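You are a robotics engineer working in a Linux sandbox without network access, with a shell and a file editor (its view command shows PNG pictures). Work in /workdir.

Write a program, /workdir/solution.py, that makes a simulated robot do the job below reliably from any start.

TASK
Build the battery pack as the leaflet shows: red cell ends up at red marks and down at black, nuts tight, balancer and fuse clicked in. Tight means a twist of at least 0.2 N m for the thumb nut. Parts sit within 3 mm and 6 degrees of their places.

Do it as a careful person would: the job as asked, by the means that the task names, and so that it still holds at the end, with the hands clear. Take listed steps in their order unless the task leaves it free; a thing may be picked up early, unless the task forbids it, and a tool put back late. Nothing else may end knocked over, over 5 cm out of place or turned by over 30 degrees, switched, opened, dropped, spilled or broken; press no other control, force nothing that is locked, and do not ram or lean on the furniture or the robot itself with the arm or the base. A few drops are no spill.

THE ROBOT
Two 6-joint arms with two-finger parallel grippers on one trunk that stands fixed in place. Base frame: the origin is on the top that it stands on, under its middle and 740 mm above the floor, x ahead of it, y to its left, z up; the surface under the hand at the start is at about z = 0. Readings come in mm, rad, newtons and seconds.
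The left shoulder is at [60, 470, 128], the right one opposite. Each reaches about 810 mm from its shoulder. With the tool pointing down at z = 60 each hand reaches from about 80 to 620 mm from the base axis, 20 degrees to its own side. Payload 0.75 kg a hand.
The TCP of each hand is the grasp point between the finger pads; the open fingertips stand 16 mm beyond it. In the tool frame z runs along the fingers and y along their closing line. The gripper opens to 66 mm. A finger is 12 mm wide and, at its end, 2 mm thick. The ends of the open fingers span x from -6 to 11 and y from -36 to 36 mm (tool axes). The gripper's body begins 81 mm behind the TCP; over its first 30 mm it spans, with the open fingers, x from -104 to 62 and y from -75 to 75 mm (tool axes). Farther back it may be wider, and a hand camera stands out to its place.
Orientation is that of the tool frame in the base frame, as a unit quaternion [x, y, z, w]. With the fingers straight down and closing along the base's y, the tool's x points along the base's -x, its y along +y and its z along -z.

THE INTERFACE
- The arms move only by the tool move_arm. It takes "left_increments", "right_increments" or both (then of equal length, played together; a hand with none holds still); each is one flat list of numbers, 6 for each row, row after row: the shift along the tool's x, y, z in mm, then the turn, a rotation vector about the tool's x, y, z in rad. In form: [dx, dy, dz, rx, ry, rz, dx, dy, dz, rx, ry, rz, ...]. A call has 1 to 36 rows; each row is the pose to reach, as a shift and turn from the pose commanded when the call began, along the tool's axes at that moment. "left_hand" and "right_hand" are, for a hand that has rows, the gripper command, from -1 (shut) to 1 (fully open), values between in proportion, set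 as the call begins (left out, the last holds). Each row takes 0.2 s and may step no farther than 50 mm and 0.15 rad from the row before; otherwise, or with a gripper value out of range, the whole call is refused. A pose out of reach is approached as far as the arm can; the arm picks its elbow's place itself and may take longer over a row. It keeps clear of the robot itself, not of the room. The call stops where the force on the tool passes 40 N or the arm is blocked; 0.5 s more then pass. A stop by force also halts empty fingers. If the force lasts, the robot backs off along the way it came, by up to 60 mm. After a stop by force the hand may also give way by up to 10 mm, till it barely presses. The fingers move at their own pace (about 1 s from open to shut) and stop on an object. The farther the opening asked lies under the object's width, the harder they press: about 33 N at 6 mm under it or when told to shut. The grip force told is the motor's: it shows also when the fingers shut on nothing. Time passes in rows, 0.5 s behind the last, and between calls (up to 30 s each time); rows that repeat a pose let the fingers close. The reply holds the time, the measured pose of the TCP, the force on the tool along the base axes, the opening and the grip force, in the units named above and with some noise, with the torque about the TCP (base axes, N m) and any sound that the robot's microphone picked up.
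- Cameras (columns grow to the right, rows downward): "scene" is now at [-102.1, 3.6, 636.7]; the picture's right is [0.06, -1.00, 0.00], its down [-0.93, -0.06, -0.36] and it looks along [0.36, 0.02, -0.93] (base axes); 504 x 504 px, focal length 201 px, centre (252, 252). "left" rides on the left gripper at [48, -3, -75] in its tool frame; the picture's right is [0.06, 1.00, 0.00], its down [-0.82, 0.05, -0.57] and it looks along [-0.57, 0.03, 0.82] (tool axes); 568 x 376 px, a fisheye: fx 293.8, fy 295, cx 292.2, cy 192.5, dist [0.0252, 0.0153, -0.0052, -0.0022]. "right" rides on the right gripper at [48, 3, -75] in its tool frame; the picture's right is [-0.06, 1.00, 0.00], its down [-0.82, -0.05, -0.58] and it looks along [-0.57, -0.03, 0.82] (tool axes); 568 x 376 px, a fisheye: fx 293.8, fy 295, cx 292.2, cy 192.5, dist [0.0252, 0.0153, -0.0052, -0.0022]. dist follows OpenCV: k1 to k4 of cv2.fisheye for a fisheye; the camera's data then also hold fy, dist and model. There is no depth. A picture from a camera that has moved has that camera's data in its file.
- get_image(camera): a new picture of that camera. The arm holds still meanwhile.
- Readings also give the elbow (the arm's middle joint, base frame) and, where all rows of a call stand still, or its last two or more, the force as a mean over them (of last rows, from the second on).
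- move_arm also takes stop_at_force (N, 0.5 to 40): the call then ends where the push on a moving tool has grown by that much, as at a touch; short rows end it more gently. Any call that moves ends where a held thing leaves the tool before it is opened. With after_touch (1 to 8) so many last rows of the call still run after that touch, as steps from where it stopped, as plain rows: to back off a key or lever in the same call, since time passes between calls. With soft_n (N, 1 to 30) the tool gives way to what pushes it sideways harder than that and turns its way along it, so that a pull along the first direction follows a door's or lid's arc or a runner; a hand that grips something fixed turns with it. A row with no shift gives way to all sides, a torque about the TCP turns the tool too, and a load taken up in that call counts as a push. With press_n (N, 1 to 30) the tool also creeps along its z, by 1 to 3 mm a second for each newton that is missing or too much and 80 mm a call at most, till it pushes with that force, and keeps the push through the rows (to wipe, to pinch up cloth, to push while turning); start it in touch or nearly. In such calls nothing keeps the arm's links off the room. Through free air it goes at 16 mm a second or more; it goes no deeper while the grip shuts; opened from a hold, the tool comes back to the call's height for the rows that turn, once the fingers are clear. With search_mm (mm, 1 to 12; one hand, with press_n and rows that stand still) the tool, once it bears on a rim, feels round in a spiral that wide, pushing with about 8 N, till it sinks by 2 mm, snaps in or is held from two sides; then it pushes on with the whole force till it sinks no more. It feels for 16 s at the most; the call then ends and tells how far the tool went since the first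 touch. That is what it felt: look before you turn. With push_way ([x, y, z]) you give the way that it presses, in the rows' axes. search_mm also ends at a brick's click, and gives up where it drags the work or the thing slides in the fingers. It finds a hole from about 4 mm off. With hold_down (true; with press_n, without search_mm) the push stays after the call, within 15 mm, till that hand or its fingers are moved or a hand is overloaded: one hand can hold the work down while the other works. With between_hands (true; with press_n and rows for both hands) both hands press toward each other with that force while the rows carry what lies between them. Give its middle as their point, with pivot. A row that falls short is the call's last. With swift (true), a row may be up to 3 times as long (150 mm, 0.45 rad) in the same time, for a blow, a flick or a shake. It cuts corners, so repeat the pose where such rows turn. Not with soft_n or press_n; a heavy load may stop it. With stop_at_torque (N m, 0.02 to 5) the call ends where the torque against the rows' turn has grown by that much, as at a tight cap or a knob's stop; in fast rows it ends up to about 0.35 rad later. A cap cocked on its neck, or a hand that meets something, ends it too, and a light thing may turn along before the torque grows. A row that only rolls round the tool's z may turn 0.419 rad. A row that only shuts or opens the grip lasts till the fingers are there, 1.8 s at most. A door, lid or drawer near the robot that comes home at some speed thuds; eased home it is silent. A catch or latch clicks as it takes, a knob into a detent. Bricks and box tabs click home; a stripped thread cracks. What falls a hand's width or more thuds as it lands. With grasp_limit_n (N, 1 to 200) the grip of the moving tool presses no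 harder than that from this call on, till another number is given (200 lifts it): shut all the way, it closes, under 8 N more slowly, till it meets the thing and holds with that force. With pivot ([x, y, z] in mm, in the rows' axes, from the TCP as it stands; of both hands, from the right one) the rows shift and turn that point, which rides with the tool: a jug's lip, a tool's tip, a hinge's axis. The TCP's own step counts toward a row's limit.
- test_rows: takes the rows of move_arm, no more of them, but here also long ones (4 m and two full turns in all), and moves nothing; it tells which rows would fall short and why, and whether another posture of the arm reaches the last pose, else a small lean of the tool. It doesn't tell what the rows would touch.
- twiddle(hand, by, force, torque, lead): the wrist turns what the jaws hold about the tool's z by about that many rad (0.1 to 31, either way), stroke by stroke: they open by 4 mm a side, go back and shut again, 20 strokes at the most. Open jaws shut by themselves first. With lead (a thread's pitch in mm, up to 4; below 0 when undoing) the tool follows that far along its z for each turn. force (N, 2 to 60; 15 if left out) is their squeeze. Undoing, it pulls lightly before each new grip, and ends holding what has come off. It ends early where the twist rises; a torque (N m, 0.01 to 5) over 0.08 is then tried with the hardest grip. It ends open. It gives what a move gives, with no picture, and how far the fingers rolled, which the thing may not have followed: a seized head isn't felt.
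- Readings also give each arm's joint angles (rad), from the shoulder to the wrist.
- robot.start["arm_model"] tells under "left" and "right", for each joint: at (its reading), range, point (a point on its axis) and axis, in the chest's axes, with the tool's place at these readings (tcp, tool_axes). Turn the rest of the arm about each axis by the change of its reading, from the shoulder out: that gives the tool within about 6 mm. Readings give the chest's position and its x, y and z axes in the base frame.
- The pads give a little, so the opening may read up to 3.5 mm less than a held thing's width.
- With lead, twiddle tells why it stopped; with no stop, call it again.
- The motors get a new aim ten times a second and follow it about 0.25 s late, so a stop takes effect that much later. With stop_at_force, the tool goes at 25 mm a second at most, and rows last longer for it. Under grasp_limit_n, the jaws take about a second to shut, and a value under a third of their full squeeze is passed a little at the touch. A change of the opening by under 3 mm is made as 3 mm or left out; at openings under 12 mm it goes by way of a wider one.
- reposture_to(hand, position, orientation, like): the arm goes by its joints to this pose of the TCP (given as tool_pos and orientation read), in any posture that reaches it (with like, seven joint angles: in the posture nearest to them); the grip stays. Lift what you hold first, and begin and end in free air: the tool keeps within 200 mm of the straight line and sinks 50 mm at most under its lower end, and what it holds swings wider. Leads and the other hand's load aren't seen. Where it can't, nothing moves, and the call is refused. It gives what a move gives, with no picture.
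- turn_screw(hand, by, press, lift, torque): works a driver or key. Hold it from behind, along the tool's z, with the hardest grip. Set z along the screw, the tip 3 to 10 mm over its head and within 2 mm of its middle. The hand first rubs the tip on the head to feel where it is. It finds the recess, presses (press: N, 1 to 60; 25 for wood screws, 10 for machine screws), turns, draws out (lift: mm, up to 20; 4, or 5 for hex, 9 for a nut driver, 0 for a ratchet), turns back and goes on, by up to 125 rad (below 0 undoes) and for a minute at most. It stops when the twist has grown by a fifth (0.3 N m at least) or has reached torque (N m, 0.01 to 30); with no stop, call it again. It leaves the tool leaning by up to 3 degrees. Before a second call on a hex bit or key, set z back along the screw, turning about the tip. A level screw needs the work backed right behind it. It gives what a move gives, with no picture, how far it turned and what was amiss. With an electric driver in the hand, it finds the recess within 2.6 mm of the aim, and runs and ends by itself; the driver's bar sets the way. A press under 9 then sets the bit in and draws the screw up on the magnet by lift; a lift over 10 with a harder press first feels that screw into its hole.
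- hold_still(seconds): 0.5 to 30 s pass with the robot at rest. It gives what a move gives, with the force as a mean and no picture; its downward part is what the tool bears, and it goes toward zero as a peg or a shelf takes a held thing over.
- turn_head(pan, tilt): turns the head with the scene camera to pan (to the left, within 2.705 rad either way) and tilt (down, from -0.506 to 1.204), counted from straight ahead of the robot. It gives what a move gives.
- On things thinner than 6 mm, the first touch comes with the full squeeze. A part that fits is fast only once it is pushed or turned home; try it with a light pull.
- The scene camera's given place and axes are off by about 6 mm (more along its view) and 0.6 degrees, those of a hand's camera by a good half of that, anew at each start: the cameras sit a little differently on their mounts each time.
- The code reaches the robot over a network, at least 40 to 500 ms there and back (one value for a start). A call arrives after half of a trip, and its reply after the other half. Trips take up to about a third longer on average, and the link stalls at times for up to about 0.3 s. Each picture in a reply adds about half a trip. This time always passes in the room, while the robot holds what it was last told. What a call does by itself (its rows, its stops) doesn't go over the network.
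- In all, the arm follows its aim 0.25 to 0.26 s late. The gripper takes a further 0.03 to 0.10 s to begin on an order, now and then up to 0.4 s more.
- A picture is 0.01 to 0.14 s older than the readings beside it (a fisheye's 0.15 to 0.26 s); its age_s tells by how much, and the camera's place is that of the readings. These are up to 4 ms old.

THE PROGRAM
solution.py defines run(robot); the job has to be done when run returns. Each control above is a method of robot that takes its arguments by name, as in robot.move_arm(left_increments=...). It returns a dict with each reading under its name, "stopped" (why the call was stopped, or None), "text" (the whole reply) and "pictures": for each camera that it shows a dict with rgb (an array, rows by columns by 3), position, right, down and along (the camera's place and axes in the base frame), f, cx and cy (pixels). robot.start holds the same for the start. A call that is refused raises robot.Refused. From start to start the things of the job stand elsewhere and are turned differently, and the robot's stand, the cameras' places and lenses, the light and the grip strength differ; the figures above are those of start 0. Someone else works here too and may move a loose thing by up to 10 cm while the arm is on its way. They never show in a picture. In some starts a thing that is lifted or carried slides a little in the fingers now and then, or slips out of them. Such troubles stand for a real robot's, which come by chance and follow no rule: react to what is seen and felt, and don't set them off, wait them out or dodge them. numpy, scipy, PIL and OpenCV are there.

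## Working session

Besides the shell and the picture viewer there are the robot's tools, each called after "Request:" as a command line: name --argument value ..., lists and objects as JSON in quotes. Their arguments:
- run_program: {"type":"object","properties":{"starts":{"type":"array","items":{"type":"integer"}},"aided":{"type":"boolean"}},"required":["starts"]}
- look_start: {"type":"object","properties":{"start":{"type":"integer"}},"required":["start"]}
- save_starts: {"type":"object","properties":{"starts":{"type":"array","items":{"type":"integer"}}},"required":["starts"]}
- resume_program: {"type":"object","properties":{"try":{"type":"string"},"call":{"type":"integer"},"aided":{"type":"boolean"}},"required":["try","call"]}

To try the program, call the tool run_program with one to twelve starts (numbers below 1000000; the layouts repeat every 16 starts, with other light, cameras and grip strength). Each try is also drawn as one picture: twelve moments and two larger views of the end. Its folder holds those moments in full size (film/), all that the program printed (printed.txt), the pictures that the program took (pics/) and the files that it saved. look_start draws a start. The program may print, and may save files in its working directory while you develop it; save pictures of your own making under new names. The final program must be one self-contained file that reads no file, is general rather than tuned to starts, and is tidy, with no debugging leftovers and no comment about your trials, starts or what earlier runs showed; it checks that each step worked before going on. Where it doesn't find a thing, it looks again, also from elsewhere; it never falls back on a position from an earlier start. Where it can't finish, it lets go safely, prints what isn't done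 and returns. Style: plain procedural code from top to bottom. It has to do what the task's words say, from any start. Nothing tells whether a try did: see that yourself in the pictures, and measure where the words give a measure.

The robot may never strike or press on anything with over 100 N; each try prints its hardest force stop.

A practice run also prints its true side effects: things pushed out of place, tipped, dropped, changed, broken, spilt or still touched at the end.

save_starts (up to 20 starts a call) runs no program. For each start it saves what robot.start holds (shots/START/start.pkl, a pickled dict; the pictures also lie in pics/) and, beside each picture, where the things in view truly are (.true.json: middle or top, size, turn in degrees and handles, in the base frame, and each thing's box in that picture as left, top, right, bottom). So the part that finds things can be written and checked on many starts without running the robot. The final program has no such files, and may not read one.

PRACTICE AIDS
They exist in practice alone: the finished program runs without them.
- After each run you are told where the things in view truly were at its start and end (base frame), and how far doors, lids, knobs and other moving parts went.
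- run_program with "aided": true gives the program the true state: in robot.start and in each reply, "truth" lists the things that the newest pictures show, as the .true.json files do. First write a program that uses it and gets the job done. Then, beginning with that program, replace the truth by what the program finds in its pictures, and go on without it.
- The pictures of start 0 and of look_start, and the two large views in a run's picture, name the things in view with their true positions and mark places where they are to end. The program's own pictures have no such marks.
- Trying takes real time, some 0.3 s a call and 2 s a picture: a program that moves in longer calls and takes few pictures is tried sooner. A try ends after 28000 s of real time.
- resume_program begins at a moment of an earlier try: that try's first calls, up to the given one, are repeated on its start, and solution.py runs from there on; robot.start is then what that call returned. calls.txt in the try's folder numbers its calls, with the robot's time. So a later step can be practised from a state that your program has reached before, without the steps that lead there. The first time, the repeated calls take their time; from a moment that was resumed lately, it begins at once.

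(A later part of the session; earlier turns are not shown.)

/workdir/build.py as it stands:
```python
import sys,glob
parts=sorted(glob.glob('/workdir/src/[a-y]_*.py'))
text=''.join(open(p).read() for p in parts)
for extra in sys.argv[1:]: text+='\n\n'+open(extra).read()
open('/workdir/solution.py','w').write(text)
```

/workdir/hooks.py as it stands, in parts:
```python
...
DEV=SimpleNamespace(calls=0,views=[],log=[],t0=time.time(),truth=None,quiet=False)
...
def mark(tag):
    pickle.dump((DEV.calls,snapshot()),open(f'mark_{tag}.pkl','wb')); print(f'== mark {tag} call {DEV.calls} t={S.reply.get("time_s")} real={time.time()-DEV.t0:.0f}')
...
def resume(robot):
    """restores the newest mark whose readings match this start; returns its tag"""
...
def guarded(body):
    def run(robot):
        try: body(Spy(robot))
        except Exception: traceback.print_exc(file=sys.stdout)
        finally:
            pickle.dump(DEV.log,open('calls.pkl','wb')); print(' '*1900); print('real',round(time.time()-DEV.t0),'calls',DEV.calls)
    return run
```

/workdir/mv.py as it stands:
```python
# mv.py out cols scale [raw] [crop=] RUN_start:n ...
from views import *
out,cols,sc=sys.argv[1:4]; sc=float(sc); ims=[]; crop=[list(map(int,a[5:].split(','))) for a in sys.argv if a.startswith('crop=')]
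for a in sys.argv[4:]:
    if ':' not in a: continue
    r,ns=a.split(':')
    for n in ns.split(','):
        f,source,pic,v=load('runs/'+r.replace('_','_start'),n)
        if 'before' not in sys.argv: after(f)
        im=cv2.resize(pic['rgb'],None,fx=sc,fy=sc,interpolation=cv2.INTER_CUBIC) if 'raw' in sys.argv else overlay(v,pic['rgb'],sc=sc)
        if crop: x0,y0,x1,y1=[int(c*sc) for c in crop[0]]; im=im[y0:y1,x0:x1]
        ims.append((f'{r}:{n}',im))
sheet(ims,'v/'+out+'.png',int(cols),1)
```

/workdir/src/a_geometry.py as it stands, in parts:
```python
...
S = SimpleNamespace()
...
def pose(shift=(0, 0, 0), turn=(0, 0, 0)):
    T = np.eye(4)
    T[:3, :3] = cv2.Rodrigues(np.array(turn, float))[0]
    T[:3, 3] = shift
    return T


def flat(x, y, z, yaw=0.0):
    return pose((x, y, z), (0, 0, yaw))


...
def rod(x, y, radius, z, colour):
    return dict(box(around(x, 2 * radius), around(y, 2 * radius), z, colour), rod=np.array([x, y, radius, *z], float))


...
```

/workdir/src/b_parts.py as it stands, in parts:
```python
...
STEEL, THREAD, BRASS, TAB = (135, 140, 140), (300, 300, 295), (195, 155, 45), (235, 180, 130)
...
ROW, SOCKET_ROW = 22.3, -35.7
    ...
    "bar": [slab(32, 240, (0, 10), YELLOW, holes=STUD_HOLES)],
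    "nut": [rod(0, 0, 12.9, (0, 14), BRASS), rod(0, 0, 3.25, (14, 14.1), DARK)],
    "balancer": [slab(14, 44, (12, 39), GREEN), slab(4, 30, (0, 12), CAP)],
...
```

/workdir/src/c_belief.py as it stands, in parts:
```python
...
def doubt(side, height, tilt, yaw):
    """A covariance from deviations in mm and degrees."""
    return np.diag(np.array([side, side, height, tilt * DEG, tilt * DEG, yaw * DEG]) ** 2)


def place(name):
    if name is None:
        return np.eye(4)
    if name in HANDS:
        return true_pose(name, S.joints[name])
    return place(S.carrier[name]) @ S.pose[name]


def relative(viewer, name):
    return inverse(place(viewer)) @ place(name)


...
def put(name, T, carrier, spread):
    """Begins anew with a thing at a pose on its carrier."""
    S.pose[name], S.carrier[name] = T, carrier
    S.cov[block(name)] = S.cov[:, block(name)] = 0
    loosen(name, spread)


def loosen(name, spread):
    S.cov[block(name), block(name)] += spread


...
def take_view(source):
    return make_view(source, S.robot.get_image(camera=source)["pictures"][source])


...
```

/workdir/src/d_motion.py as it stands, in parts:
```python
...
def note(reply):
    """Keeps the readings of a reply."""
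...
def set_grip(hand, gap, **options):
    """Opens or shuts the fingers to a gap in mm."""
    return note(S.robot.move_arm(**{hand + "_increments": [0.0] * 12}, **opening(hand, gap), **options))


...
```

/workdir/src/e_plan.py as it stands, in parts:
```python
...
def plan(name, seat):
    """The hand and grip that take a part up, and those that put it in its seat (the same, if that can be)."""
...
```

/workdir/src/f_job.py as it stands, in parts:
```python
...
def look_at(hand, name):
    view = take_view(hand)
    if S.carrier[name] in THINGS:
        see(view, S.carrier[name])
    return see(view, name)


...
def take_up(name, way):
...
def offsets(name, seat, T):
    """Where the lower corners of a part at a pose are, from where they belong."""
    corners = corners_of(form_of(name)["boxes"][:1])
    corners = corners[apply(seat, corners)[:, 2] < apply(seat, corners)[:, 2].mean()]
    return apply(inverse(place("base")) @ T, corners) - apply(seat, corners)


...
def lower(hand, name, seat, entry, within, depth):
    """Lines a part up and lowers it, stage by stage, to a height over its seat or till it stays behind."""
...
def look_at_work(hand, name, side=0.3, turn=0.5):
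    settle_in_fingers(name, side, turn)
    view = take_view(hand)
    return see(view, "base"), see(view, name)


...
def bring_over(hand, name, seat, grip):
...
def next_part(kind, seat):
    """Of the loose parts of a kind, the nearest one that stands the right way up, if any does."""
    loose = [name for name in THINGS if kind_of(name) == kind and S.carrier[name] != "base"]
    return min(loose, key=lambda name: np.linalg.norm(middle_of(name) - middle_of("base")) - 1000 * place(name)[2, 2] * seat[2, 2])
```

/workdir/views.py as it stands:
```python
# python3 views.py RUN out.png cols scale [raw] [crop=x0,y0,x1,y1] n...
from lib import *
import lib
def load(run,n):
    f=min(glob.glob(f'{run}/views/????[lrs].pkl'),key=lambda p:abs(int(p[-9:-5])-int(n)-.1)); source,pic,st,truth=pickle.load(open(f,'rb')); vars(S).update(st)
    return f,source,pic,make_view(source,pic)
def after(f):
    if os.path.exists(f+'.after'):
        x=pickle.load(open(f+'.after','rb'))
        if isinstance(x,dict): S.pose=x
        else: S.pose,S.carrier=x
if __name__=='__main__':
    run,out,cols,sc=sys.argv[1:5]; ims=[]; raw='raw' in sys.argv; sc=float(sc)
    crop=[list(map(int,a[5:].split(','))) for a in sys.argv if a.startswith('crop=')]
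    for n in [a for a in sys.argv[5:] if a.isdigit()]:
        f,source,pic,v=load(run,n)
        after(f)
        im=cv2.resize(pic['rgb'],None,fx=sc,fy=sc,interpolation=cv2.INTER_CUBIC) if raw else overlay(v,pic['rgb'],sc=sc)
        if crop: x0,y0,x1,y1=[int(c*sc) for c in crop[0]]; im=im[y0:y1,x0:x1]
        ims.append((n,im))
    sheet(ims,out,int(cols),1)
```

View /workdir/v/a.png

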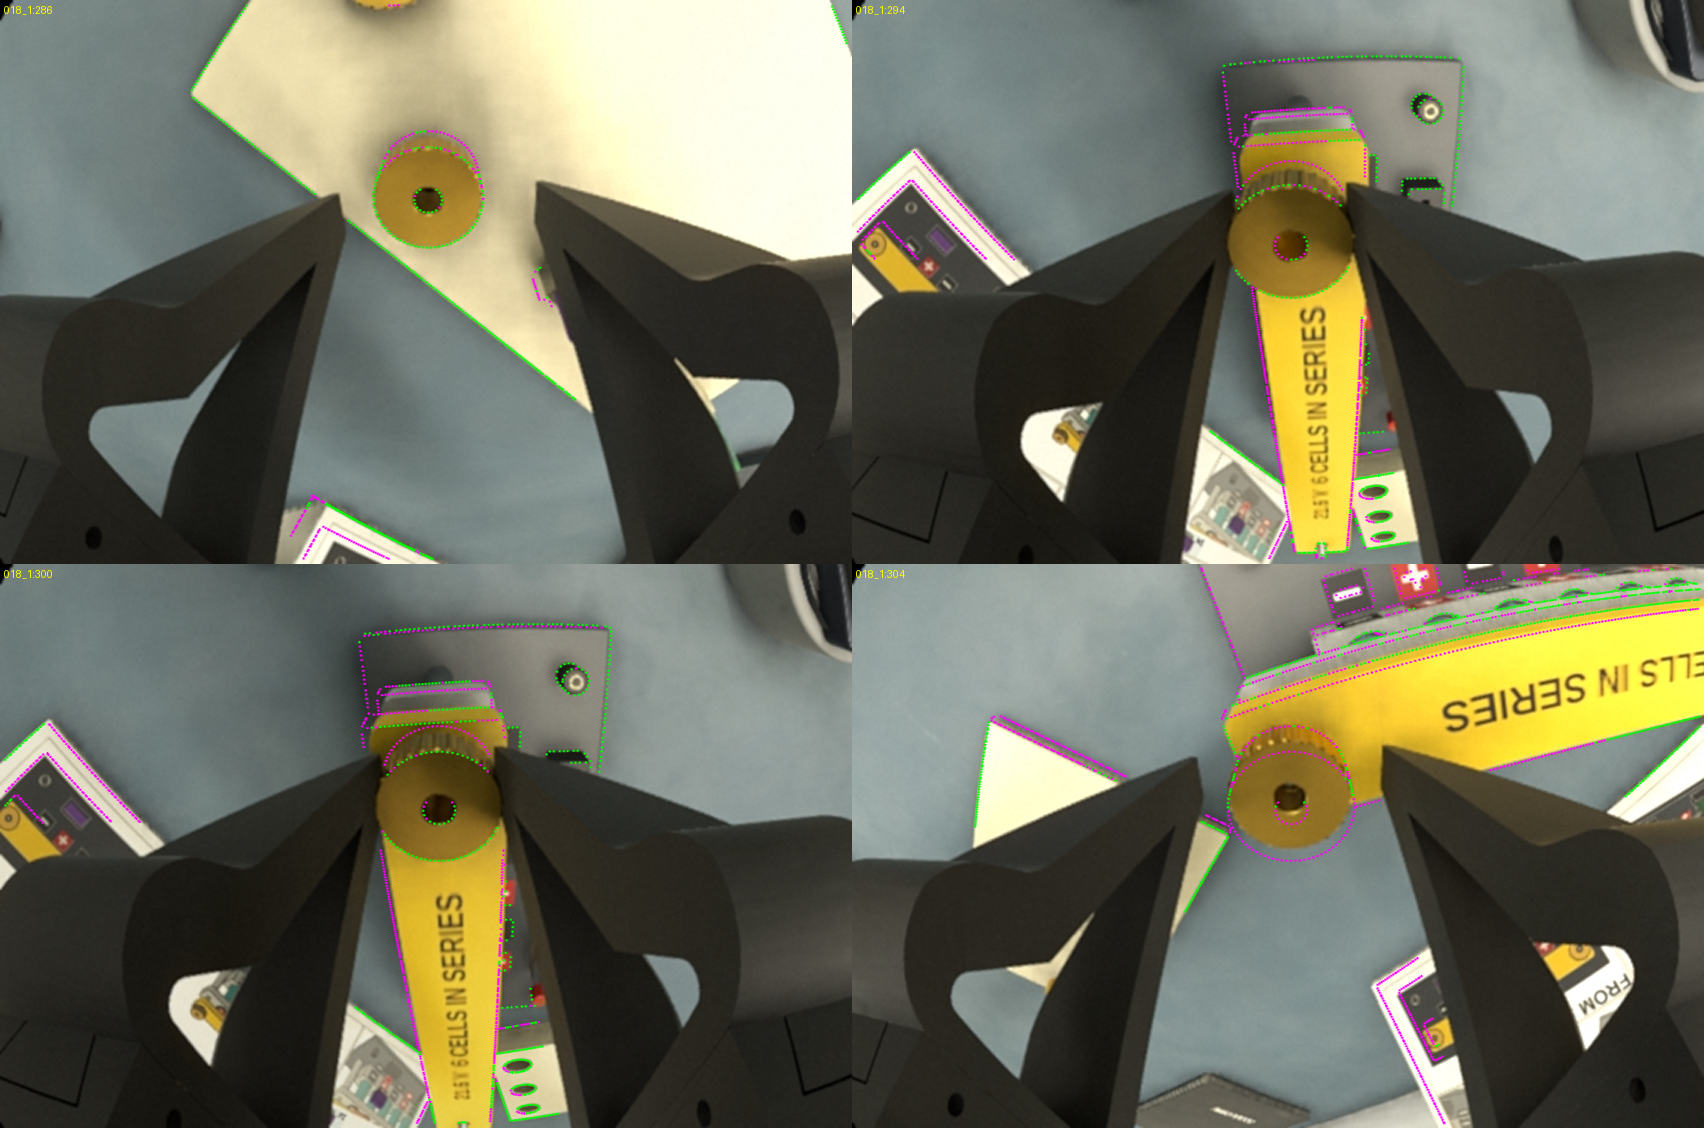

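```bash
cd /workdir; export OMP_NUM_THREADS=1; python3 mv.py a 3 4 raw crop=225,60,365,215 018_1:284,286,292,294,300,304
```

```text
(no output)
```

View /workdir/v/a.png

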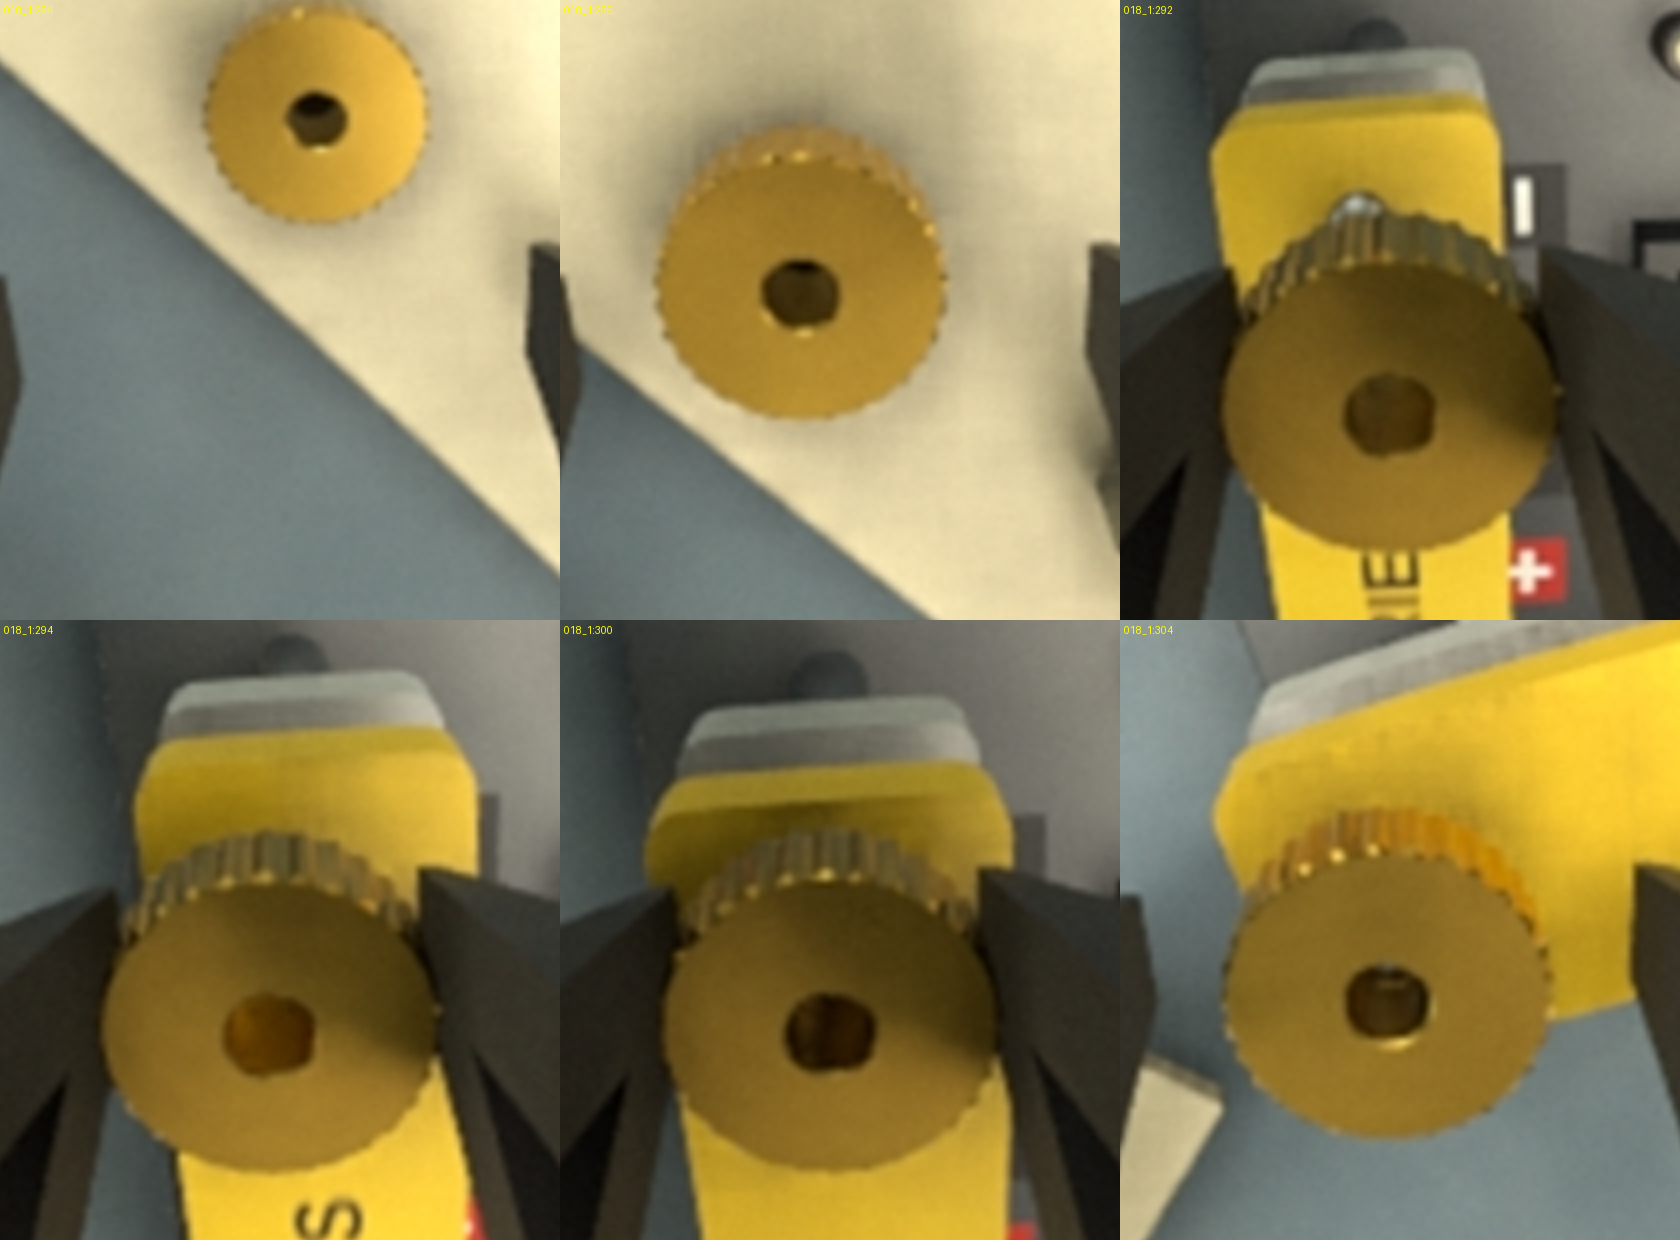

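```bash
cd /workdir; export OMP_NUM_THREADS=1; python3 - <<'E'
p='src/b_parts.py'; s=open(p).read()
s=s.replace('"nut": [rod(0, 0, 12.9, (0, 14), BRASS), ','"nut": [rod(0, 0, 12.9, (4, 14), BRASS), rod(0, 0, 6, (0, 4), BRASS), ')
open(p,'w').write(s)
E
cat > exp6.py <<'E'
def tell(kind):
    for t in DEV.truth or []:
        t=t if isinstance(t,dict) else {}
        if t.get('name') in kind and (t['foot_top_z'][0]>60 or t['name']=='pack base' or 'module' in t['name'] or t['name']=='fuse'): print('  TRUE',t['name'],t['centre'],t['foot_top_z'],t['yaw'],t['tilt'],end=';')
    print()
def roll(h,by,step,dz=0,**o):
    n=int(np.ceil(abs(by)/step)); j=S.joints[h][5]
    rows=[[0,0,dz*(i+1)/n,0,0,by*(i+1)/n] for i in range(n)]
    r=S.robot.move_arm(**{h+'_increments':np.ravel(rows).tolist()},**o); st=note(r)
    print('   roll',round(by,3),'got',round(S.joints[h][5]-j,3),'now',round(S.joints[h][5],3),'M',r[h+'_wrist_torque'],'G',r[h+'_grasp_force'])
    return st
def body(robot):
    resume(robot)
    seat=flat(ROW,-108,109); name=next_part('nut',seat); a,b=plan(name,seat); h=a.hand
    print(take_up(name,a))
    seat=bring_over(h,name,seat,b.grip)
    lower(h,name,seat,6.5,0.6,3)
    look_at_work(h,name); print(offsets(name,seat,place(name)).mean(0), 'tilt',place(h)[:3,2]*57); T=['thumb nut','pack base','clamp bar']; tell(T)
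    set_grip(h,0,grasp_limit_n=15)
    for k in range(5): roll(h,0.4,0.2)
    put(name,relative('base',name),'base',doubt(.3,1,.5,.5))
    for k in range(20):
        set_grip(h,36); roll(h,-2-S.joints[h][5],0.4)
        loosen(name,doubt(.1,1,.1,.1)); look_at(h,name); tell(T); print('   nut',S.pose[name][:3,3],'in hand',relative(h,name)[:3,3])
        set_grip(h,0)
        if k in(1,2): 
            for i in range(8): st=roll(h,0.5,0.25,0.08)
        else: st=roll(h,4,0.25,0.64,stop_at_torque=0.25)
        if st:
            for i in range(3): roll(h,0.02,0.01)
            v=take_view(h); tell(T)
            if [t for t in DEV.truth if t['name']=='thumb nut' and 60<t['foot_top_z'][0]<110] : break
    mark('seated')
    set_grip(h,36); roll(h,-S.joints[h][5],0.4); set_grip(h,0)
    for i in range(8): roll(h,0.02,0.01)
    take_view(h); tell(T)
    set_grip(h,36); set_grip(h,0,grasp_limit_n=200)
    for i in range(10): roll(h,0.02,0.01)
    take_view(h); tell(T)
    for i in range(4): roll(h,0.1,0.05)
    take_view(h); tell(T)
run=guarded(body)
E
python3 build.py hooks.py exp6.py
```

```text
(no output)
```

Request:
resume_program --try "017_start1" --call 282 --aided true

```text
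start 1: the program ran to its end; ended at 941 s after 156 calls; force stops 0; side effects: bp nut0 is still touched; picture: runs/019_start1/film.png
truly, at the start (base frame, mm): pack base middle [225.0, 102.0, 58.0], turned -113.0 degrees; round cell middle [292.0, 347.0, 40.0], turned -103.0 degrees; round cell middle [250.0, 411.0, 40.0], turned -53.0 degrees; round cell middle [226.0, 309.0, 40.0], turned -3.0 degrees; round cell middle [281.0, 297.0, 40.0], turned 47.0 degrees; round cell middle [238.0, 360.0, 40.0], turned 97.0 degrees; round cell middle [304.0, 398.0, 40.0], turned 147.0 degrees; cell frame middle [89.0, 233.0, 12.0], turned -91.0 degrees; clamp bar middle [0.0, -180.0, 5.0], turned -72.0 degrees; cell link middle [148.0, -163.0, 15.0], turned -75.0 degrees; cell link middle [170.0, -231.0, 15.0], turned -71.0 degrees; cell link middle [193.0, -299.0, 15.0], turned -67.0 degrees; thumb nut middle [270.0, -246.0, 15.0], turned -72.0 degrees; thumb nut middle [251.0, -299.0, 15.0], turned -72.0 degrees; balancer module middle [223.0, -135.0, 30.0], turned -72.0 degrees; fuse middle [243.0, -195.0, 26.0], turned -72.0 degrees
truly, at the end (base frame, mm): pack base middle [226.0, 112.0, 58.0], turned -114.0 degrees; round cell middle [252.0, 116.0, 50.0], turned -145.0 degrees; round cell middle [240.0, 89.0, 50.0], turned -139.0 degrees; round cell middle [277.0, 171.0, 50.0], turned -61.0 degrees; round cell middle [264.0, 143.0, 50.0], turned -10.0 degrees; round cell middle [227.0, 62.0, 50.0], turned 40.0 degrees; round cell middle [215.0, 35.0, 50.0], turned -95.0 degrees; cell frame middle [246.0, 102.0, 84.0], turned -114.0 degrees; clamp bar middle [246.0, 102.0, 109.0], turned -115.0 degrees; cell link middle [271.0,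 157.0, 92.0], turned -114.0 degrees; cell link middle [246.0, 102.0, 92.0], turned -114.0 degrees; cell link middle [221.0, 48.0, 92.0], turned -117.0 degrees; thumb nut middle [201.0, 4.0, 114.0], turned 115.0 degrees; thumb nut middle [251.0, -299.0, 15.0], turned -72.0 degrees; balancer module middle [223.0, -135.0, 30.0], turned -72.0 degrees; fuse middle [242.0, -195.0, 26.0], turned -72.0 degrees
=[185.8, -10.2, 119.9] F=[-0.4, 2.4, 1.9] gap=0.0  
   roll 0.1 got 0.103 now 0.55 M [0.06, -0.08, 0.11] G 17.9
   [436] move r r2  t=938.8 p=[185.0, -10.1, 119.9] F=[2.4, 5.0, 2.6] gap=0.0  
   roll 0.1 got 0.099 now 0.649 M [-0.07, -0.08, 0.12] G 17.9
   [437] move r r2  t=940.2 p=[184.6, -10.9, 119.6] F=[-1.1, -5.2, -1.7] gap=0.0  
   roll 0.1 got 0.099 now 0.748 M [0.15, 0.01, 0.09] G 17.5
  TRUE pack base [226.0, 112.0, 58.0] [0.0, 116.0] -114.0 0;  TRUE clamp bar [246.0, 102.0, 109.0] [96.0, 122.0] -115.0 4;  TRUE thumb nut [201.0, 4.0, 114.0] [107.0, 121.0] 115.0 0;
                                                                                                                                                                                                                                                                                                                                                                                                                                                                                                                                                                                                                                                                                                                                                                                                                                                                                                                                                                                                                                                                                                                                                                                                                                                                                                                                                                                                                                                                     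                                                                                                                                                                                                                                                                                                                                                                                                                                                                                                       
real 998 calls 438
```

```bash
cd /workdir; grep -E 'roll |TRUE|nut|stopped|real|rror' runs/019_start1/printed.txt | grep -v 'step' | sed -E 's/TRUE //g; s/\.0//g; s/  +/ /g' | cut -c1-250
```

```text
 pack base [225, 102, 58] [0, 116] -113 0; clamp bar [244, 93, 104] [99, 109] -113 0; thumb nut [202, -6, 122] [115, 129] -77 0;
 roll 0.4 got 0.388 now 0.469 M [03, -0.17, 0.13] G 13.6
 roll 0.4 got 0.4 now 0.869 M [-0.2, -0.13, 0.15] G 14
 roll 0.4 got 0.398 now 1.266 M [07, -0.15, 09] G 13.2
 roll 0.4 got 0.402 now 1.669 M [-0.1, 04, 0.11] G 13
 roll 0.4 got 0.398 now 267 M [-06, -0.11, 0.13] G 12.7
 roll -468 got -449 now -1.98 M [09, 0, -0.1] G 0
 pack base [225, 102, 58] [0, 116] -113 0; clamp bar [244, 93, 104] [99, 109] -113 0; thumb nut [202, -6, 121] [114, 128] 173 0;
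 nut [ 21.9 -109.1 110.7] in hand [ 0.6 -1.9 19.1]
 roll 4 got 3.982 now 1.998 M [0.18, -0.16, 0.12] G 14.8
 roll -4 got -3.981 now -1.981 M [-06, 0.12, -09] G 0.2
 pack base [225, 102, 58] [0, 116] -113 0; clamp bar [244, 93, 104] [99, 109] -113 0; thumb nut [202, -6, 121] [114, 128] -57 0;
 nut [ 21.9 -109.1 110.7] in hand [-2.5 -1.6 19.3]
 roll 0.5 got 0.484 now -1.502 M [0, 02, 0.12] G 13.9
 roll 0.5 got 0.501 now -101 M [-07, 05, 0.12] G 14.3
 roll 0.5 got 0.496 now -0.505 M [0.15, -0.11, 0.12] G 14.5
 roll 0.5 got 0.502 now -003 M [0.2, -0.11, 0.1] G 14.3
 roll 0.5 got 0.507 now 0.504 M [0.16, -0.18, 0.13] G 14.7
 roll 0.5 got 0.493 now 0.997 M [09, -0.19, 0.1] G 14.7
 roll 0.5 got 0.504 now 1.501 M [-06, -04, 0.11] G 14.2
 roll 0.5 got 0.496 now 1.997 M [-05, -09, 0.12] G 14.7
 roll -401 got -3.982 now -1.981 M [-08, 0.11, -08] G 0
 pack base [225, 102, 58] [0, 116] -113 0; clamp bar [244, 93, 104] [99, 109] -113 0; thumb nut [202, -6, 120] [113, 127] 75 0;
 nut [ 21.9 -109.1 110.7] in hand [-3.1 -2.1 17.9]
 roll 0.5 got 0.485 now -1.501 M [-0.13, 06, 0.14] G 14.5
 roll 0.5 got 0.498 now -104 M [-07, -08, 0.1] G 14.4
 roll 0.5 got 0.502 now -0.501 M [-05, -02, 0.1] G 14.3
 roll 0.5 got 0.497 now -004 M [0.19, -0.21, 0.12] G 14.3
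 roll 0.5 got 0.502 now 0.498 M [09, -0.19, 0.1] G 14
 roll 0.5 got 0.499 now 0.997 M [0.17, -08, 09] G 14
 roll 0.5 got 0.501 now 1.498 M [0.17, -0.18, 07] G 14
 roll 0.5 got 0.502 now 2 M [0.24, -0.11, 06] G 13.8
 roll -402 got -3.989 now -1.987 M [-01, -0.1, -08] G 0
 pack base [225, 102, 58] [0, 116] -113 0; clamp bar [244, 93, 104] [99, 109] -113 0; thumb nut [202, -6, 119] [112, 126] -148 0;
 nut [ 21.9 -109.1 110.7] in hand [-2.6 -3.4 15.4]
 roll 4 got 3.985 now 1.997 M [0.25, -0.2, 0.1] G 12.6
 roll -401 got -3.988 now -1.987 M [-0.12, 01, -09] G 0.1
 pack base [225, 102, 58] [0, 116] -113 0; clamp bar [244, 93, 104] [99, 109] -113 0; thumb nut [202, -6, 119] [112, 126] -18 0;
 nut [ 21.9 -109.1 110.7] in hand [-2.8 -2. 15.8]
 roll 4 got 3.984 now 1.991 M [-06, 04, 0.14] G 13.5
 roll -3.994 got -3.968 now -1.974 M [-07, 07, -0.11] G 0
 pack base [225, 102, 58] [0, 116] -113 0; clamp bar [244, 93, 104] [99, 109] -113 0; thumb nut [202, -6, 118] [111, 125] 122 0;
 nut [ 21.9 -109.1 110.7] in hand [-2.3 -2.1 15.2]
 roll 4 got 3.988 now 203 M [0.25, -0.13, 09] G 14.4
 roll -406 got -3.987 now -1.981 M [0.14, -05, -0.1] G 0.2
 pack base [225, 102, 58] [0, 116] -113 0; clamp bar [245, 94, 104] [99, 109] -113 0; thumb nut [202, -6, 118] [111, 125] -108 0;
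 nut [ 21.9 -109.1 110.7] in hand [-2.4 -3.1 13.6]
 roll 4 got 3.981 now 1.994 M [07, -0.12, 0.12] G 13.2
 roll -4 got -3.984 now -1.984 M [04, -07, -06] G 0
 pack base [225, 102, 58] [0, 116] -113 0; clamp bar [245, 94, 104] [99, 109] -113 0; thumb nut [202, -6, 117] [110, 124] 32 0;
 nut [ 21.9 -109.1 110.7] in hand [-3.2 -1.8 13.7]
 roll 4 got 3.986 now 1.995 M [-06, 07, 0.11] G 13
 roll -3.999 got -3.979 now -1.98 M [-05, -0.19, -0.2] G 0
 pack base [225, 102, 58] [0, 116] -113 0; clamp bar [244, 94, 104] [99, 110] -113 1; thumb nut [202, -6, 116] [109, 123] 163 0;
 nut [ 21.9 -109.1 110.7] in hand [-26. -11.9 13.1]
 roll 4 got 3.991 now 2 M [0.15, 06, 0.14] G 11.4
 roll -406 got -3.994 now -1.988 M [09, 01, -09] G 0.1
 pack base [225, 102, 58] [0, 116] -113 0; clamp bar [244, 93, 104] [99, 109] -113 0; thumb nut [202, -6, 116] [109, 123] -155 0;
 nut [ 21.9 -109.1 110.7] in hand [-3.7 -2.6 13.6]
 roll 4 got 3.98 now 1.986 M [-08, 05, 0.12] G 12.4
 roll -3.999 got -3.988 now -1.988 M [-08, 0.1, -08] G 0.1
 pack base [225, 102, 58] [0, 116] -113 0; clamp bar [244, 93, 104] [99, 110] -113 0; thumb nut [202, -6, 116] [109, 123] -26 0;
 nut [ 21.9 -109.1 110.7] in hand [-5.7 -2.3 13. ]
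 roll 4 got 3.987 now 1.993 M [-0.13, -09, 0.13] G 15
 roll -3.995 got -3.973 now -1.979 M [-03, 07, -0.11] G 0
 pack base [225, 102, 58] [0, 116] -113 0; clamp bar [245, 93, 106] [98, 114] -113 2; thumb nut [202, -6, 115] [108, 122] 122 0;
 nut [ 22.9 -108.4 105.1] in hand [-10.3 -6.4 18.2]
 roll 4 got 3.989 now 1.997 M [03, 0, 0.17] G 11.5
 roll -404 got -3.987 now -1.983 M [0.1, -01, -0.23] G 0
 pack base [225, 102, 58] [0, 116] -113 0; clamp bar [244, 93, 108] [96, 119] -113 3; thumb nut [202, -6, 115] [108, 122] -93 0;
 nut [ 22.7 -108.1 104.5] in hand [-25.3 -11.7 17.1]
 roll 4 got 3.981 now 1.989 M [0.17, -07, 0.19] G 0.6
 roll -3.999 got -3.979 now -1.98 M [03, 04, -0.22] G 0.1
 pack base [224, 102, 58] [0, 116] -113 0; clamp bar [244, 93, 107] [97, 117] -113 3; thumb nut [202, -6, 115] [108, 122] -32 0;
 nut [ 22.7 -108.1 104.2] in hand [-25.4 -10.8 17.2]
 roll 4 got 3.987 now 1.992 M [0.12, -02, 0.13] G 16.8
 roll -405 got -3.987 now -1.982 M [-04, 04, -0.26] G 0
 pack base [224, 102, 58] [0, 116] -113 0; clamp bar [244, 93, 107] [97, 117] -113 2; thumb nut [202, -6, 115] [108, 122] 3 0;
 nut [ 22.7 -108.1 104.1] in hand [-25.3 -11.3 16.5]
 roll 4 got 3.989 now 1.991 M [-01, 01, 0.14] G 16.9
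 roll -3.996 got -3.978 now -1.981 M [-07, 08, -0.25] G 0
 pack base [223, 101, 58] [0, 116] -114 0; clamp bar [242, 92, 107] [96, 119] -114 3; thumb nut [199, -6, 115] [108, 122] -71 0;
 nut [ 22.7 -108.1 104.1] in hand [-23. -10. 16.6]
 roll 4 got 3.983 now 1.987 M [-0.11, 02, 0.17] G 0.9
 roll -4 got -3.989 now -1.989 M [0.12, 01, -0.23] G 0
 pack base [222, 101, 58] [0, 116] -115 0; clamp bar [241, 92, 108] [96, 119] -114 3; thumb nut [197, -6, 114] [107, 121] -153 0;
 nut [ 22.7 -108.1 104.1] in hand [-12.6 -5.1 17.3]
 [404] move r r16 {'stop_at_torque': 0.25} t=893.5 p=[212.2, -9.4, 121.1] F=[0.8, 1.4, 0.4] gap=0 stopped in row 2 (right hand): the held thing left the tool; the commanded pose is now the measured one stopped in row 2 (right hand): the held thing le
 roll 4 got 0.362 now -1.633 M [-0.12, 02, 02] G 17.1
 roll 02 got 018 now -1.615 M [-0.11, 09, 0.11] G 17.7
 roll 02 got 015 now -1.601 M [-08, 07, 0.12] G 17.5
 roll 02 got 022 now -1.578 M [-09, 05, 0.12] G 17.6
 pack base [222, 101, 58] [0, 116] -115 0; clamp bar [242, 92, 108] [96, 121] -114 3; thumb nut [197, -6, 114] [107, 121] 164 0;
== mark seated call 408 t=897.6 real=873
 roll 1.578 got 1.552 now -025 M [-06, 0.15, 0.57] G 0.1
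 roll 02 got 013 now 011 M [0.33, -0.2, 0.25] G 9.4
 roll 02 got 02 now 031 M [0.29, -0.23, 0.25] G 9
 roll 02 got 02 now 051 M [0.28, -0.22, 0.24] G 8.6
 roll 02 got 018 now 07 M [0.1, -0.19, 0.23] G 7.6
 roll 02 got 021 now 09 M [-0.18, -07, 0.19] G 3.5
 roll 02 got 021 now 0.111 M [0.14, 0.14, 0.15] G 3.5
 roll 02 got 026 now 0.137 M [0.1, -0.16, 0.23] G 2.8
 roll 02 got 017 now 0.154 M [-07, 0.11, 0.19] G 2.9
 pack base [225, 111, 58] [0, 116] -115 0; clamp bar [245, 102, 108] [96, 121] -114 4; thumb nut [200, 4, 114] [107, 121] 145 0;
 roll 02 got 007 now 0.166 M [-0.21, -04, 0.23] G 22
 roll 02 got 02 now 0.186 M [-0.16, -04, 0.25] G 22
 roll 02 got 022 now 0.207 M [-0.25, 02, 0.24] G 21.9
 roll 02 got 028 now 0.235 M [0.32, 09, 0.13] G 21.8
 roll 02 got 018 now 0.253 M [0.11, 0.1, 0.14] G 22.3
 [428] move r r2 t=928.4 p=[187, -10, 119.9] F=[0.5, -0.8, -0.8] gap=0 stopped in row 2 (right hand): the held thing left the tool; the commanded pose is now the measured one stopped in row 2 (right hand): the held thing left the tool; the commanded 
 roll 02 got 021 now 0.273 M [0.11, -02, -01] G 17
 roll 02 got 01 now 0.283 M [-0.14, -02, 0.1] G 17.4
 roll 02 got 026 now 0.309 M [-0.15, -04, 0.12] G 16.7
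 roll 02 got 013 now 0.322 M [-0.14, -02, 0.11] G 17.1
 roll 02 got 024 now 0.345 M [-0.16, -02, 0.1] G 16.8
 pack base [226, 112, 58] [0, 116] -114 0; clamp bar [246, 102, 109] [96, 122] -115 4; thumb nut [201, 4, 114] [107, 121] 115 0;
 roll 0.1 got 0.101 now 0.447 M [-02, -06, 0.1] G 17.2
 roll 0.1 got 0.103 now 0.55 M [06, -08, 0.11] G 17.9
 roll 0.1 got 099 now 0.649 M [-07, -08, 0.12] G 17.9
 roll 0.1 got 099 now 0.748 M [0.15, 01, 09] G 17.5
 pack base [226, 112, 58] [0, 116] -114 0; clamp bar [246, 102, 109] [96, 122] -115 4; thumb nut [201, 4, 114] [107, 121] 115 0;
real 998 calls 438
```

```bash
cd /workdir; export OMP_NUM_THREADS=1; python3 - <<'E'
import pickle,numpy as np
L=pickle.load(open('runs/019_start1/calls.pkl','rb'))
for c in L:
    if 294<c[0]<352 : 
        r=np.reshape(c[2]['right_increments'],(-1,6))[-1]
        print(c[0],np.round(r[[0,1,2,5]],1),c[2].get('right_hand',''),c[3]['right_tool_pos'],c[3]['right_joint angles'][:2]+c[3]['right_joint angles'][3:],c[3]['right_contact_force'],c[3]['right_finger_gap'])
E
grep -E '<[0-9]+> (base|nut)' runs/019_start1/printed.txt | sed -n 9,26p;  python3 mv.py a 3 1 019_1:308,312,340,348,352,356
```

```text
295 [ 0.2  7.7 -0.6 -0. ]  [197.2, -5.2, 140.2] [1.269, 0.414, 1.29, 0.035, 1.379, 0.084] [4.2, 12.7, 0.9] 24.8
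296 [-3.  -5.2  6.4  0. ]  [197.9, -5.5, 140.7] [1.267, 0.412, 1.29, 0.037, 1.381, 0.084] [-3.8, -9.6, -3.3] 24.8
297 [ 0.4 -0.2  7.2  0. ]  [198.3, -4.6, 134.8] [1.267, 0.424, 1.288, 0.037, 1.375, 0.084] [-3.5, -7.3, -0.8] 24.8
298 [ 3.3 -0.6  5.6  0. ]  [198.3, -4.7, 131.2] [1.267, 0.431, 1.292, 0.035, 1.372, 0.084] [-1.8, -1.0, 2.5] 25.0
300 [0. 0. 0. 0.] -1.0 [198.3, -4.7, 131.2] [1.267, 0.431, 1.292, 0.037, 1.374, 0.082] [-3.1, -6.3, -1.2] 25.0
301 [0.  0.  0.  0.4]  [198.1, -4.6, 131.0] [1.267, 0.431, 1.292, 0.037, 1.374, 0.466] [-0.7, -0.3, 1.3] 25.0
302 [0.  0.  0.  0.4]  [197.9, -4.5, 130.9] [1.269, 0.431, 1.292, 0.037, 1.374, 0.869] [-0.2, 1.0, 2.3] 25.2
303 [0.  0.  0.  0.4]  [197.4, -4.1, 130.9] [1.269, 0.431, 1.292, 0.038, 1.372, 1.265] [-1.6, -3.3, 0.4] 24.8
304 [0.  0.  0.  0.4]  [197.4, -3.6, 130.8] [1.269, 0.431, 1.292, 0.038, 1.37, 1.669] [2.6, 9.7, 5.3] 24.8
305 [0.  0.  0.  0.4]  [197.7, -3.4, 130.7] [1.269, 0.431, 1.292, 0.038, 1.367, 2.066] [2.3, 9.2, 4.1] 24.8
306 [0. 0. 0. 0.] 0.09090909090909083 [197.8, -3.3, 130.7] [1.267, 0.431, 1.293, 0.04, 1.365, 2.066] [1.2, 3.1, 1.0] 35.6
307 [ 0.   0.   0.  -4.1]  [198.3, -6.5, 129.6] [1.265, 0.431, 1.295, 0.037, 1.375, -1.981] [-0.9, -2.1, -1.0] 35.6
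309 [0. 0. 0. 0.] -1.0 [198.1, -4.3, 129.6] [1.267, 0.433, 1.292, 0.037, 1.37, -1.984] [-0.8, 0.2, -0.6] 24.8
310 [0.  0.  0.6 4. ]  [198.4, -4.5, 128.9] [1.267, 0.433, 1.295, 0.038, 1.367, 1.995] [-0.1, 3.8, 0.7] 24.7
311 [0. 0. 0. 0.] 0.09090909090909083 [198.4, -4.3, 128.8] [1.267, 0.433, 1.295, 0.038, 1.365, 2.0] [1.4, 3.7, 1.4] 35.6
312 [ 0.  0.  0. -4.]  [198.6, -6.1, 128.0] [1.265, 0.433, 1.297, 0.037, 1.372, -1.981] [1.7, 5.9, 3.0] 35.6
314 [0. 0. 0. 0.] -1.0 [198.2, -4.3, 128.0] [1.267, 0.433, 1.297, 0.037, 1.363, -1.986] [-0.9, -0.6, -0.1] 25.4
315 [0.  0.  0.1 0.5]  [198.2, -4.1, 128.0] [1.267, 0.435, 1.297, 0.037, 1.363, -1.503] [1.2, 3.7, 1.2] 25.4
316 [0.  0.  0.1 0.5]  [198.3, -4.0, 128.1] [1.267, 0.435, 1.297, 0.037, 1.363, -1.0] [1.2, 3.5, -0.3] 25.4
317 [0.  0.  0.1 0.5]  [198.5, -4.0, 128.1] [1.267, 0.435, 1.297, 0.037, 1.363, -0.504] [0.5, 2.1, 0.9] 25.4
318 [0.  0.  0.1 0.5]  [198.6, -4.1, 128.1] [1.267, 0.435, 1.297, 0.037, 1.363, -0.003] [-0.5, 3.1, 0.5] 25.4
319 [0.  0.  0.1 0.5]  [198.7, -4.2, 128.0] [1.267, 0.435, 1.297, 0.037, 1.363, 0.503] [-0.1, 1.6, -0.1] 25.4
320 [0.  0.  0.1 0.5]  [198.7, -4.3, 127.9] [1.267, 0.435, 1.297, 0.037, 1.363, 0.995] [-1.0, -3.2, -0.4] 25.4
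321 [0.  0.  0.1 0.5]  [198.6, -4.3, 127.9] [1.267, 0.435, 1.297, 0.037, 1.363, 1.499] [0.9, 4.8, 0.8] 25.4
322 [0.  0.  0.1 0.5]  [198.7, -4.3, 127.8] [1.267, 0.435, 1.297, 0.037, 1.363, 1.995] [2.0, 5.0, 1.9] 25.4
323 [0. 0. 0. 0.] 0.09090909090909083 [198.7, -4.1, 127.8] [1.267, 0.435, 1.297, 0.037, 1.361, 2.0] [2.2, 3.8, 3.0] 36.4
324 [ 0.  0.  0. -4.]  [199.1, -6.5, 126.9] [1.265, 0.435, 1.3, 0.033, 1.37, -1.979] [2.1, 6.1, 1.2] 36.4
326 [0. 0. 0. 0.] -1.0 [197.6, -4.2, 127.0] [1.269, 0.435, 1.3, 0.035, 1.36, -1.988] [1.4, 8.0, 2.2] 24.7
327 [0.  0.  0.1 0.5]  [197.7, -3.8, 126.9] [1.269, 0.435, 1.3, 0.037, 1.358, -1.501] [0.4, 6.6, 0.8] 24.7
328 [0.  0.  0.1 0.5]  [197.9, -3.6, 126.6] [1.269, 0.435, 1.3, 0.037, 1.356, -1.004] [0.9, 3.8, -0.7] 24.7
329 [0.  0.  0.1 0.5]  [198.3, -3.5, 126.7] [1.269, 0.435, 1.3, 0.037, 1.356, -0.503] [2.1, 7.3, 0.9] 24.7
330 [0.  0.  0.1 0.5]  [198.6, -3.8, 126.6] [1.267, 0.436, 1.299, 0.035, 1.36, -0.005] [-1.0, 0.3, 0.0] 24.7
331 [0.  0.  0.1 0.5]  [198.8, -4.1, 126.4] [1.267, 0.436, 1.299, 0.035, 1.36, 0.496] [-0.1, 2.6, -0.3] 24.7
332 [0.  0.  0.1 0.5]  [198.8, -4.3, 126.4] [1.267, 0.436, 1.299, 0.035, 1.361, 0.997] [0.2, 2.1, 0.2] 24.7
333 [0.  0.  0.1 0.5]  [198.9, -4.2, 126.2] [1.267, 0.436, 1.299, 0.037, 1.361, 1.496] [-1.7, -5.0, -1.0] 24.7
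334 [0.  0.  0.1 0.5]  [198.8, -4.3, 126.1] [1.265, 0.436, 1.299, 0.037, 1.363, 2.0] [1.8, 5.6, 0.8] 24.7
335 [0. 0. 0. 0.] 0.09090909090909083 [198.9, -4.1, 126.1] [1.265, 0.436, 1.299, 0.037, 1.361, 2.004] [1.0, 4.3, 1.0] 35.6
336 [ 0.  0.  0. -4.]  [198.7, -7.7, 124.4] [1.265, 0.436, 1.304, 0.035, 1.37, -1.986] [-2.2, -2.4, -1.4] 35.6
338 [0. 0. 0. 0.] -1.0 [198.2, -4.3, 124.9] [1.267, 0.436, 1.302, 0.038, 1.358, -1.988] [-0.9, -1.7, -0.1] 25.4
339 [0.  0.  0.6 4. ]  [198.7, -4.3, 124.9] [1.267, 0.436, 1.302, 0.037, 1.358, 1.997] [-2.7, -4.6, 0.1] 25.2
340 [0. 0. 0. 0.] 0.09090909090909083 [198.6, -4.0, 124.9] [1.267, 0.438, 1.302, 0.037, 1.356, 2.0] [1.3, 5.1, 1.4] 36.2
341 [ 0.  0.  0. -4.]  [198.8, -6.4, 124.8] [1.265, 0.438, 1.302, 0.035, 1.367, -1.988] [1.9, 7.1, 2.3] 36.2
343 [0. 0. 0. 0.] -1.0 [198.2, -4.4, 124.8] [1.267, 0.436, 1.304, 0.038, 1.356, -1.993] [-2.7, -3.3, 0.6] 25.0
344 [0.  0.  0.6 4. ]  [198.2, -4.1, 124.4] [1.267, 0.438, 1.304, 0.04, 1.354, 1.99] [0.9, 5.7, -0.2] 24.7
345 [0. 0. 0. 0.] 0.09090909090909083 [198.5, -3.7, 124.4] [1.267, 0.438, 1.304, 0.04, 1.353, 1.993] [2.2, 5.3, 1.3] 35.6
346 [ 0.  0.  0. -4.]  [198.3, -6.6, 124.2] [1.265, 0.438, 1.304, 0.037, 1.367, -1.974] [-1.3, -0.4, 0.0] 35.6
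348 [0. 0. 0. 0.] -1.0 [198.2, -4.3, 124.2] [1.267, 0.438, 1.302, 0.037, 1.358, -1.984] [1.2, 5.1, 1.0] 25.2
349 [0.  0.  0.6 4. ]  [198.7, -4.5, 124.1] [1.267, 0.438, 1.302, 0.035, 1.356, 2.002] [-0.1, 2.6, 0.4] 25.2
350 [0. 0. 0. 0.] 0.09090909090909083 [198.2, -5.8, 122.8] [1.267, 0.438, 1.307, 0.035, 1.358, 2.005] [2.9, 6.3, 1.7] 36.2
351 [ 0.  0.  0. -4.]  [198.5, -7.5, 122.7] [1.265, 0.438, 1.307, 0.033, 1.367, -1.983] [-0.8, -2.6, -1.9] 36.2
   <308> base: 0.27 NOT SEEN step [ 0.  0.  0. -0. -0.  0.] (0.8s)
   <308> nut 1: 0.46 NOT SEEN step [ 0. -0. -0.  0.  0. -0.] (0.4s)
   <313> base: 0.70  step [-0.6 -1.8 -2.7 -0.3 -0.8 -0.2] (0.7s)
   <313> nut 1: 0.47 NOT SEEN step [ 0.  0.  0. -0. -0. -0.] (0.4s)
   <325> base: 0.66  step [ 0.2  0.1  0.4  0.1 -0.1  0. ] (0.2s)
   <325> nut 1: 0.46 NOT SEEN step [-0.  0.  0.  0.  0. -0.] (0.4s)
   <337> base: 0.64  step [-0.1 -0.   0.   0.  -0.   0.1] (0.2s)
   <337> nut 1: 0.50 NOT SEEN step [ 0.  0.  0. -0. -0.  0.] (0.5s)
   <342> base: 0.67  step [ 0.2 -0.1 -0.1 -0.  -0.1 -0. ] (0.2s)
   <342> nut 1: 0.48 NOT SEEN step [ 0.  0.  0. -0. -0.  0.] (0.4s)
   <347> base: 0.53 NOT SEEN step [ 0. -0.  0.  0. -0.  0.] (0.2s)
   <347> nut 1: 0.43 NOT SEEN step [-0.  0.  0.  0.  0. -0.] (0.4s)
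   <352> base: 0.69  step [ 0.  -0.   0.2  0.   0.  -0. ] (0.3s)
   <352> nut 1: 0.52 NOT SEEN step [ 0.  0.  0.  0. -0.  0.] (0.4s)
   <357> base: 0.71  step [ 0.4  0.1  0.1  0.1 -0.  -0. ] (0.2s)
   <357> nut 1: 0.42 NOT SEEN step [-0.  0.  0. -0. -0.  0.] (0.3s)
   <362> base: 0.55 NOT SEEN step [0. 0. 0. 0. 0. 0.] (0.2s)
   <362> nut 1: 0.50 NOT SEEN step [ 0. -0.  0.  0.  0. -0.] (0.5s)
```

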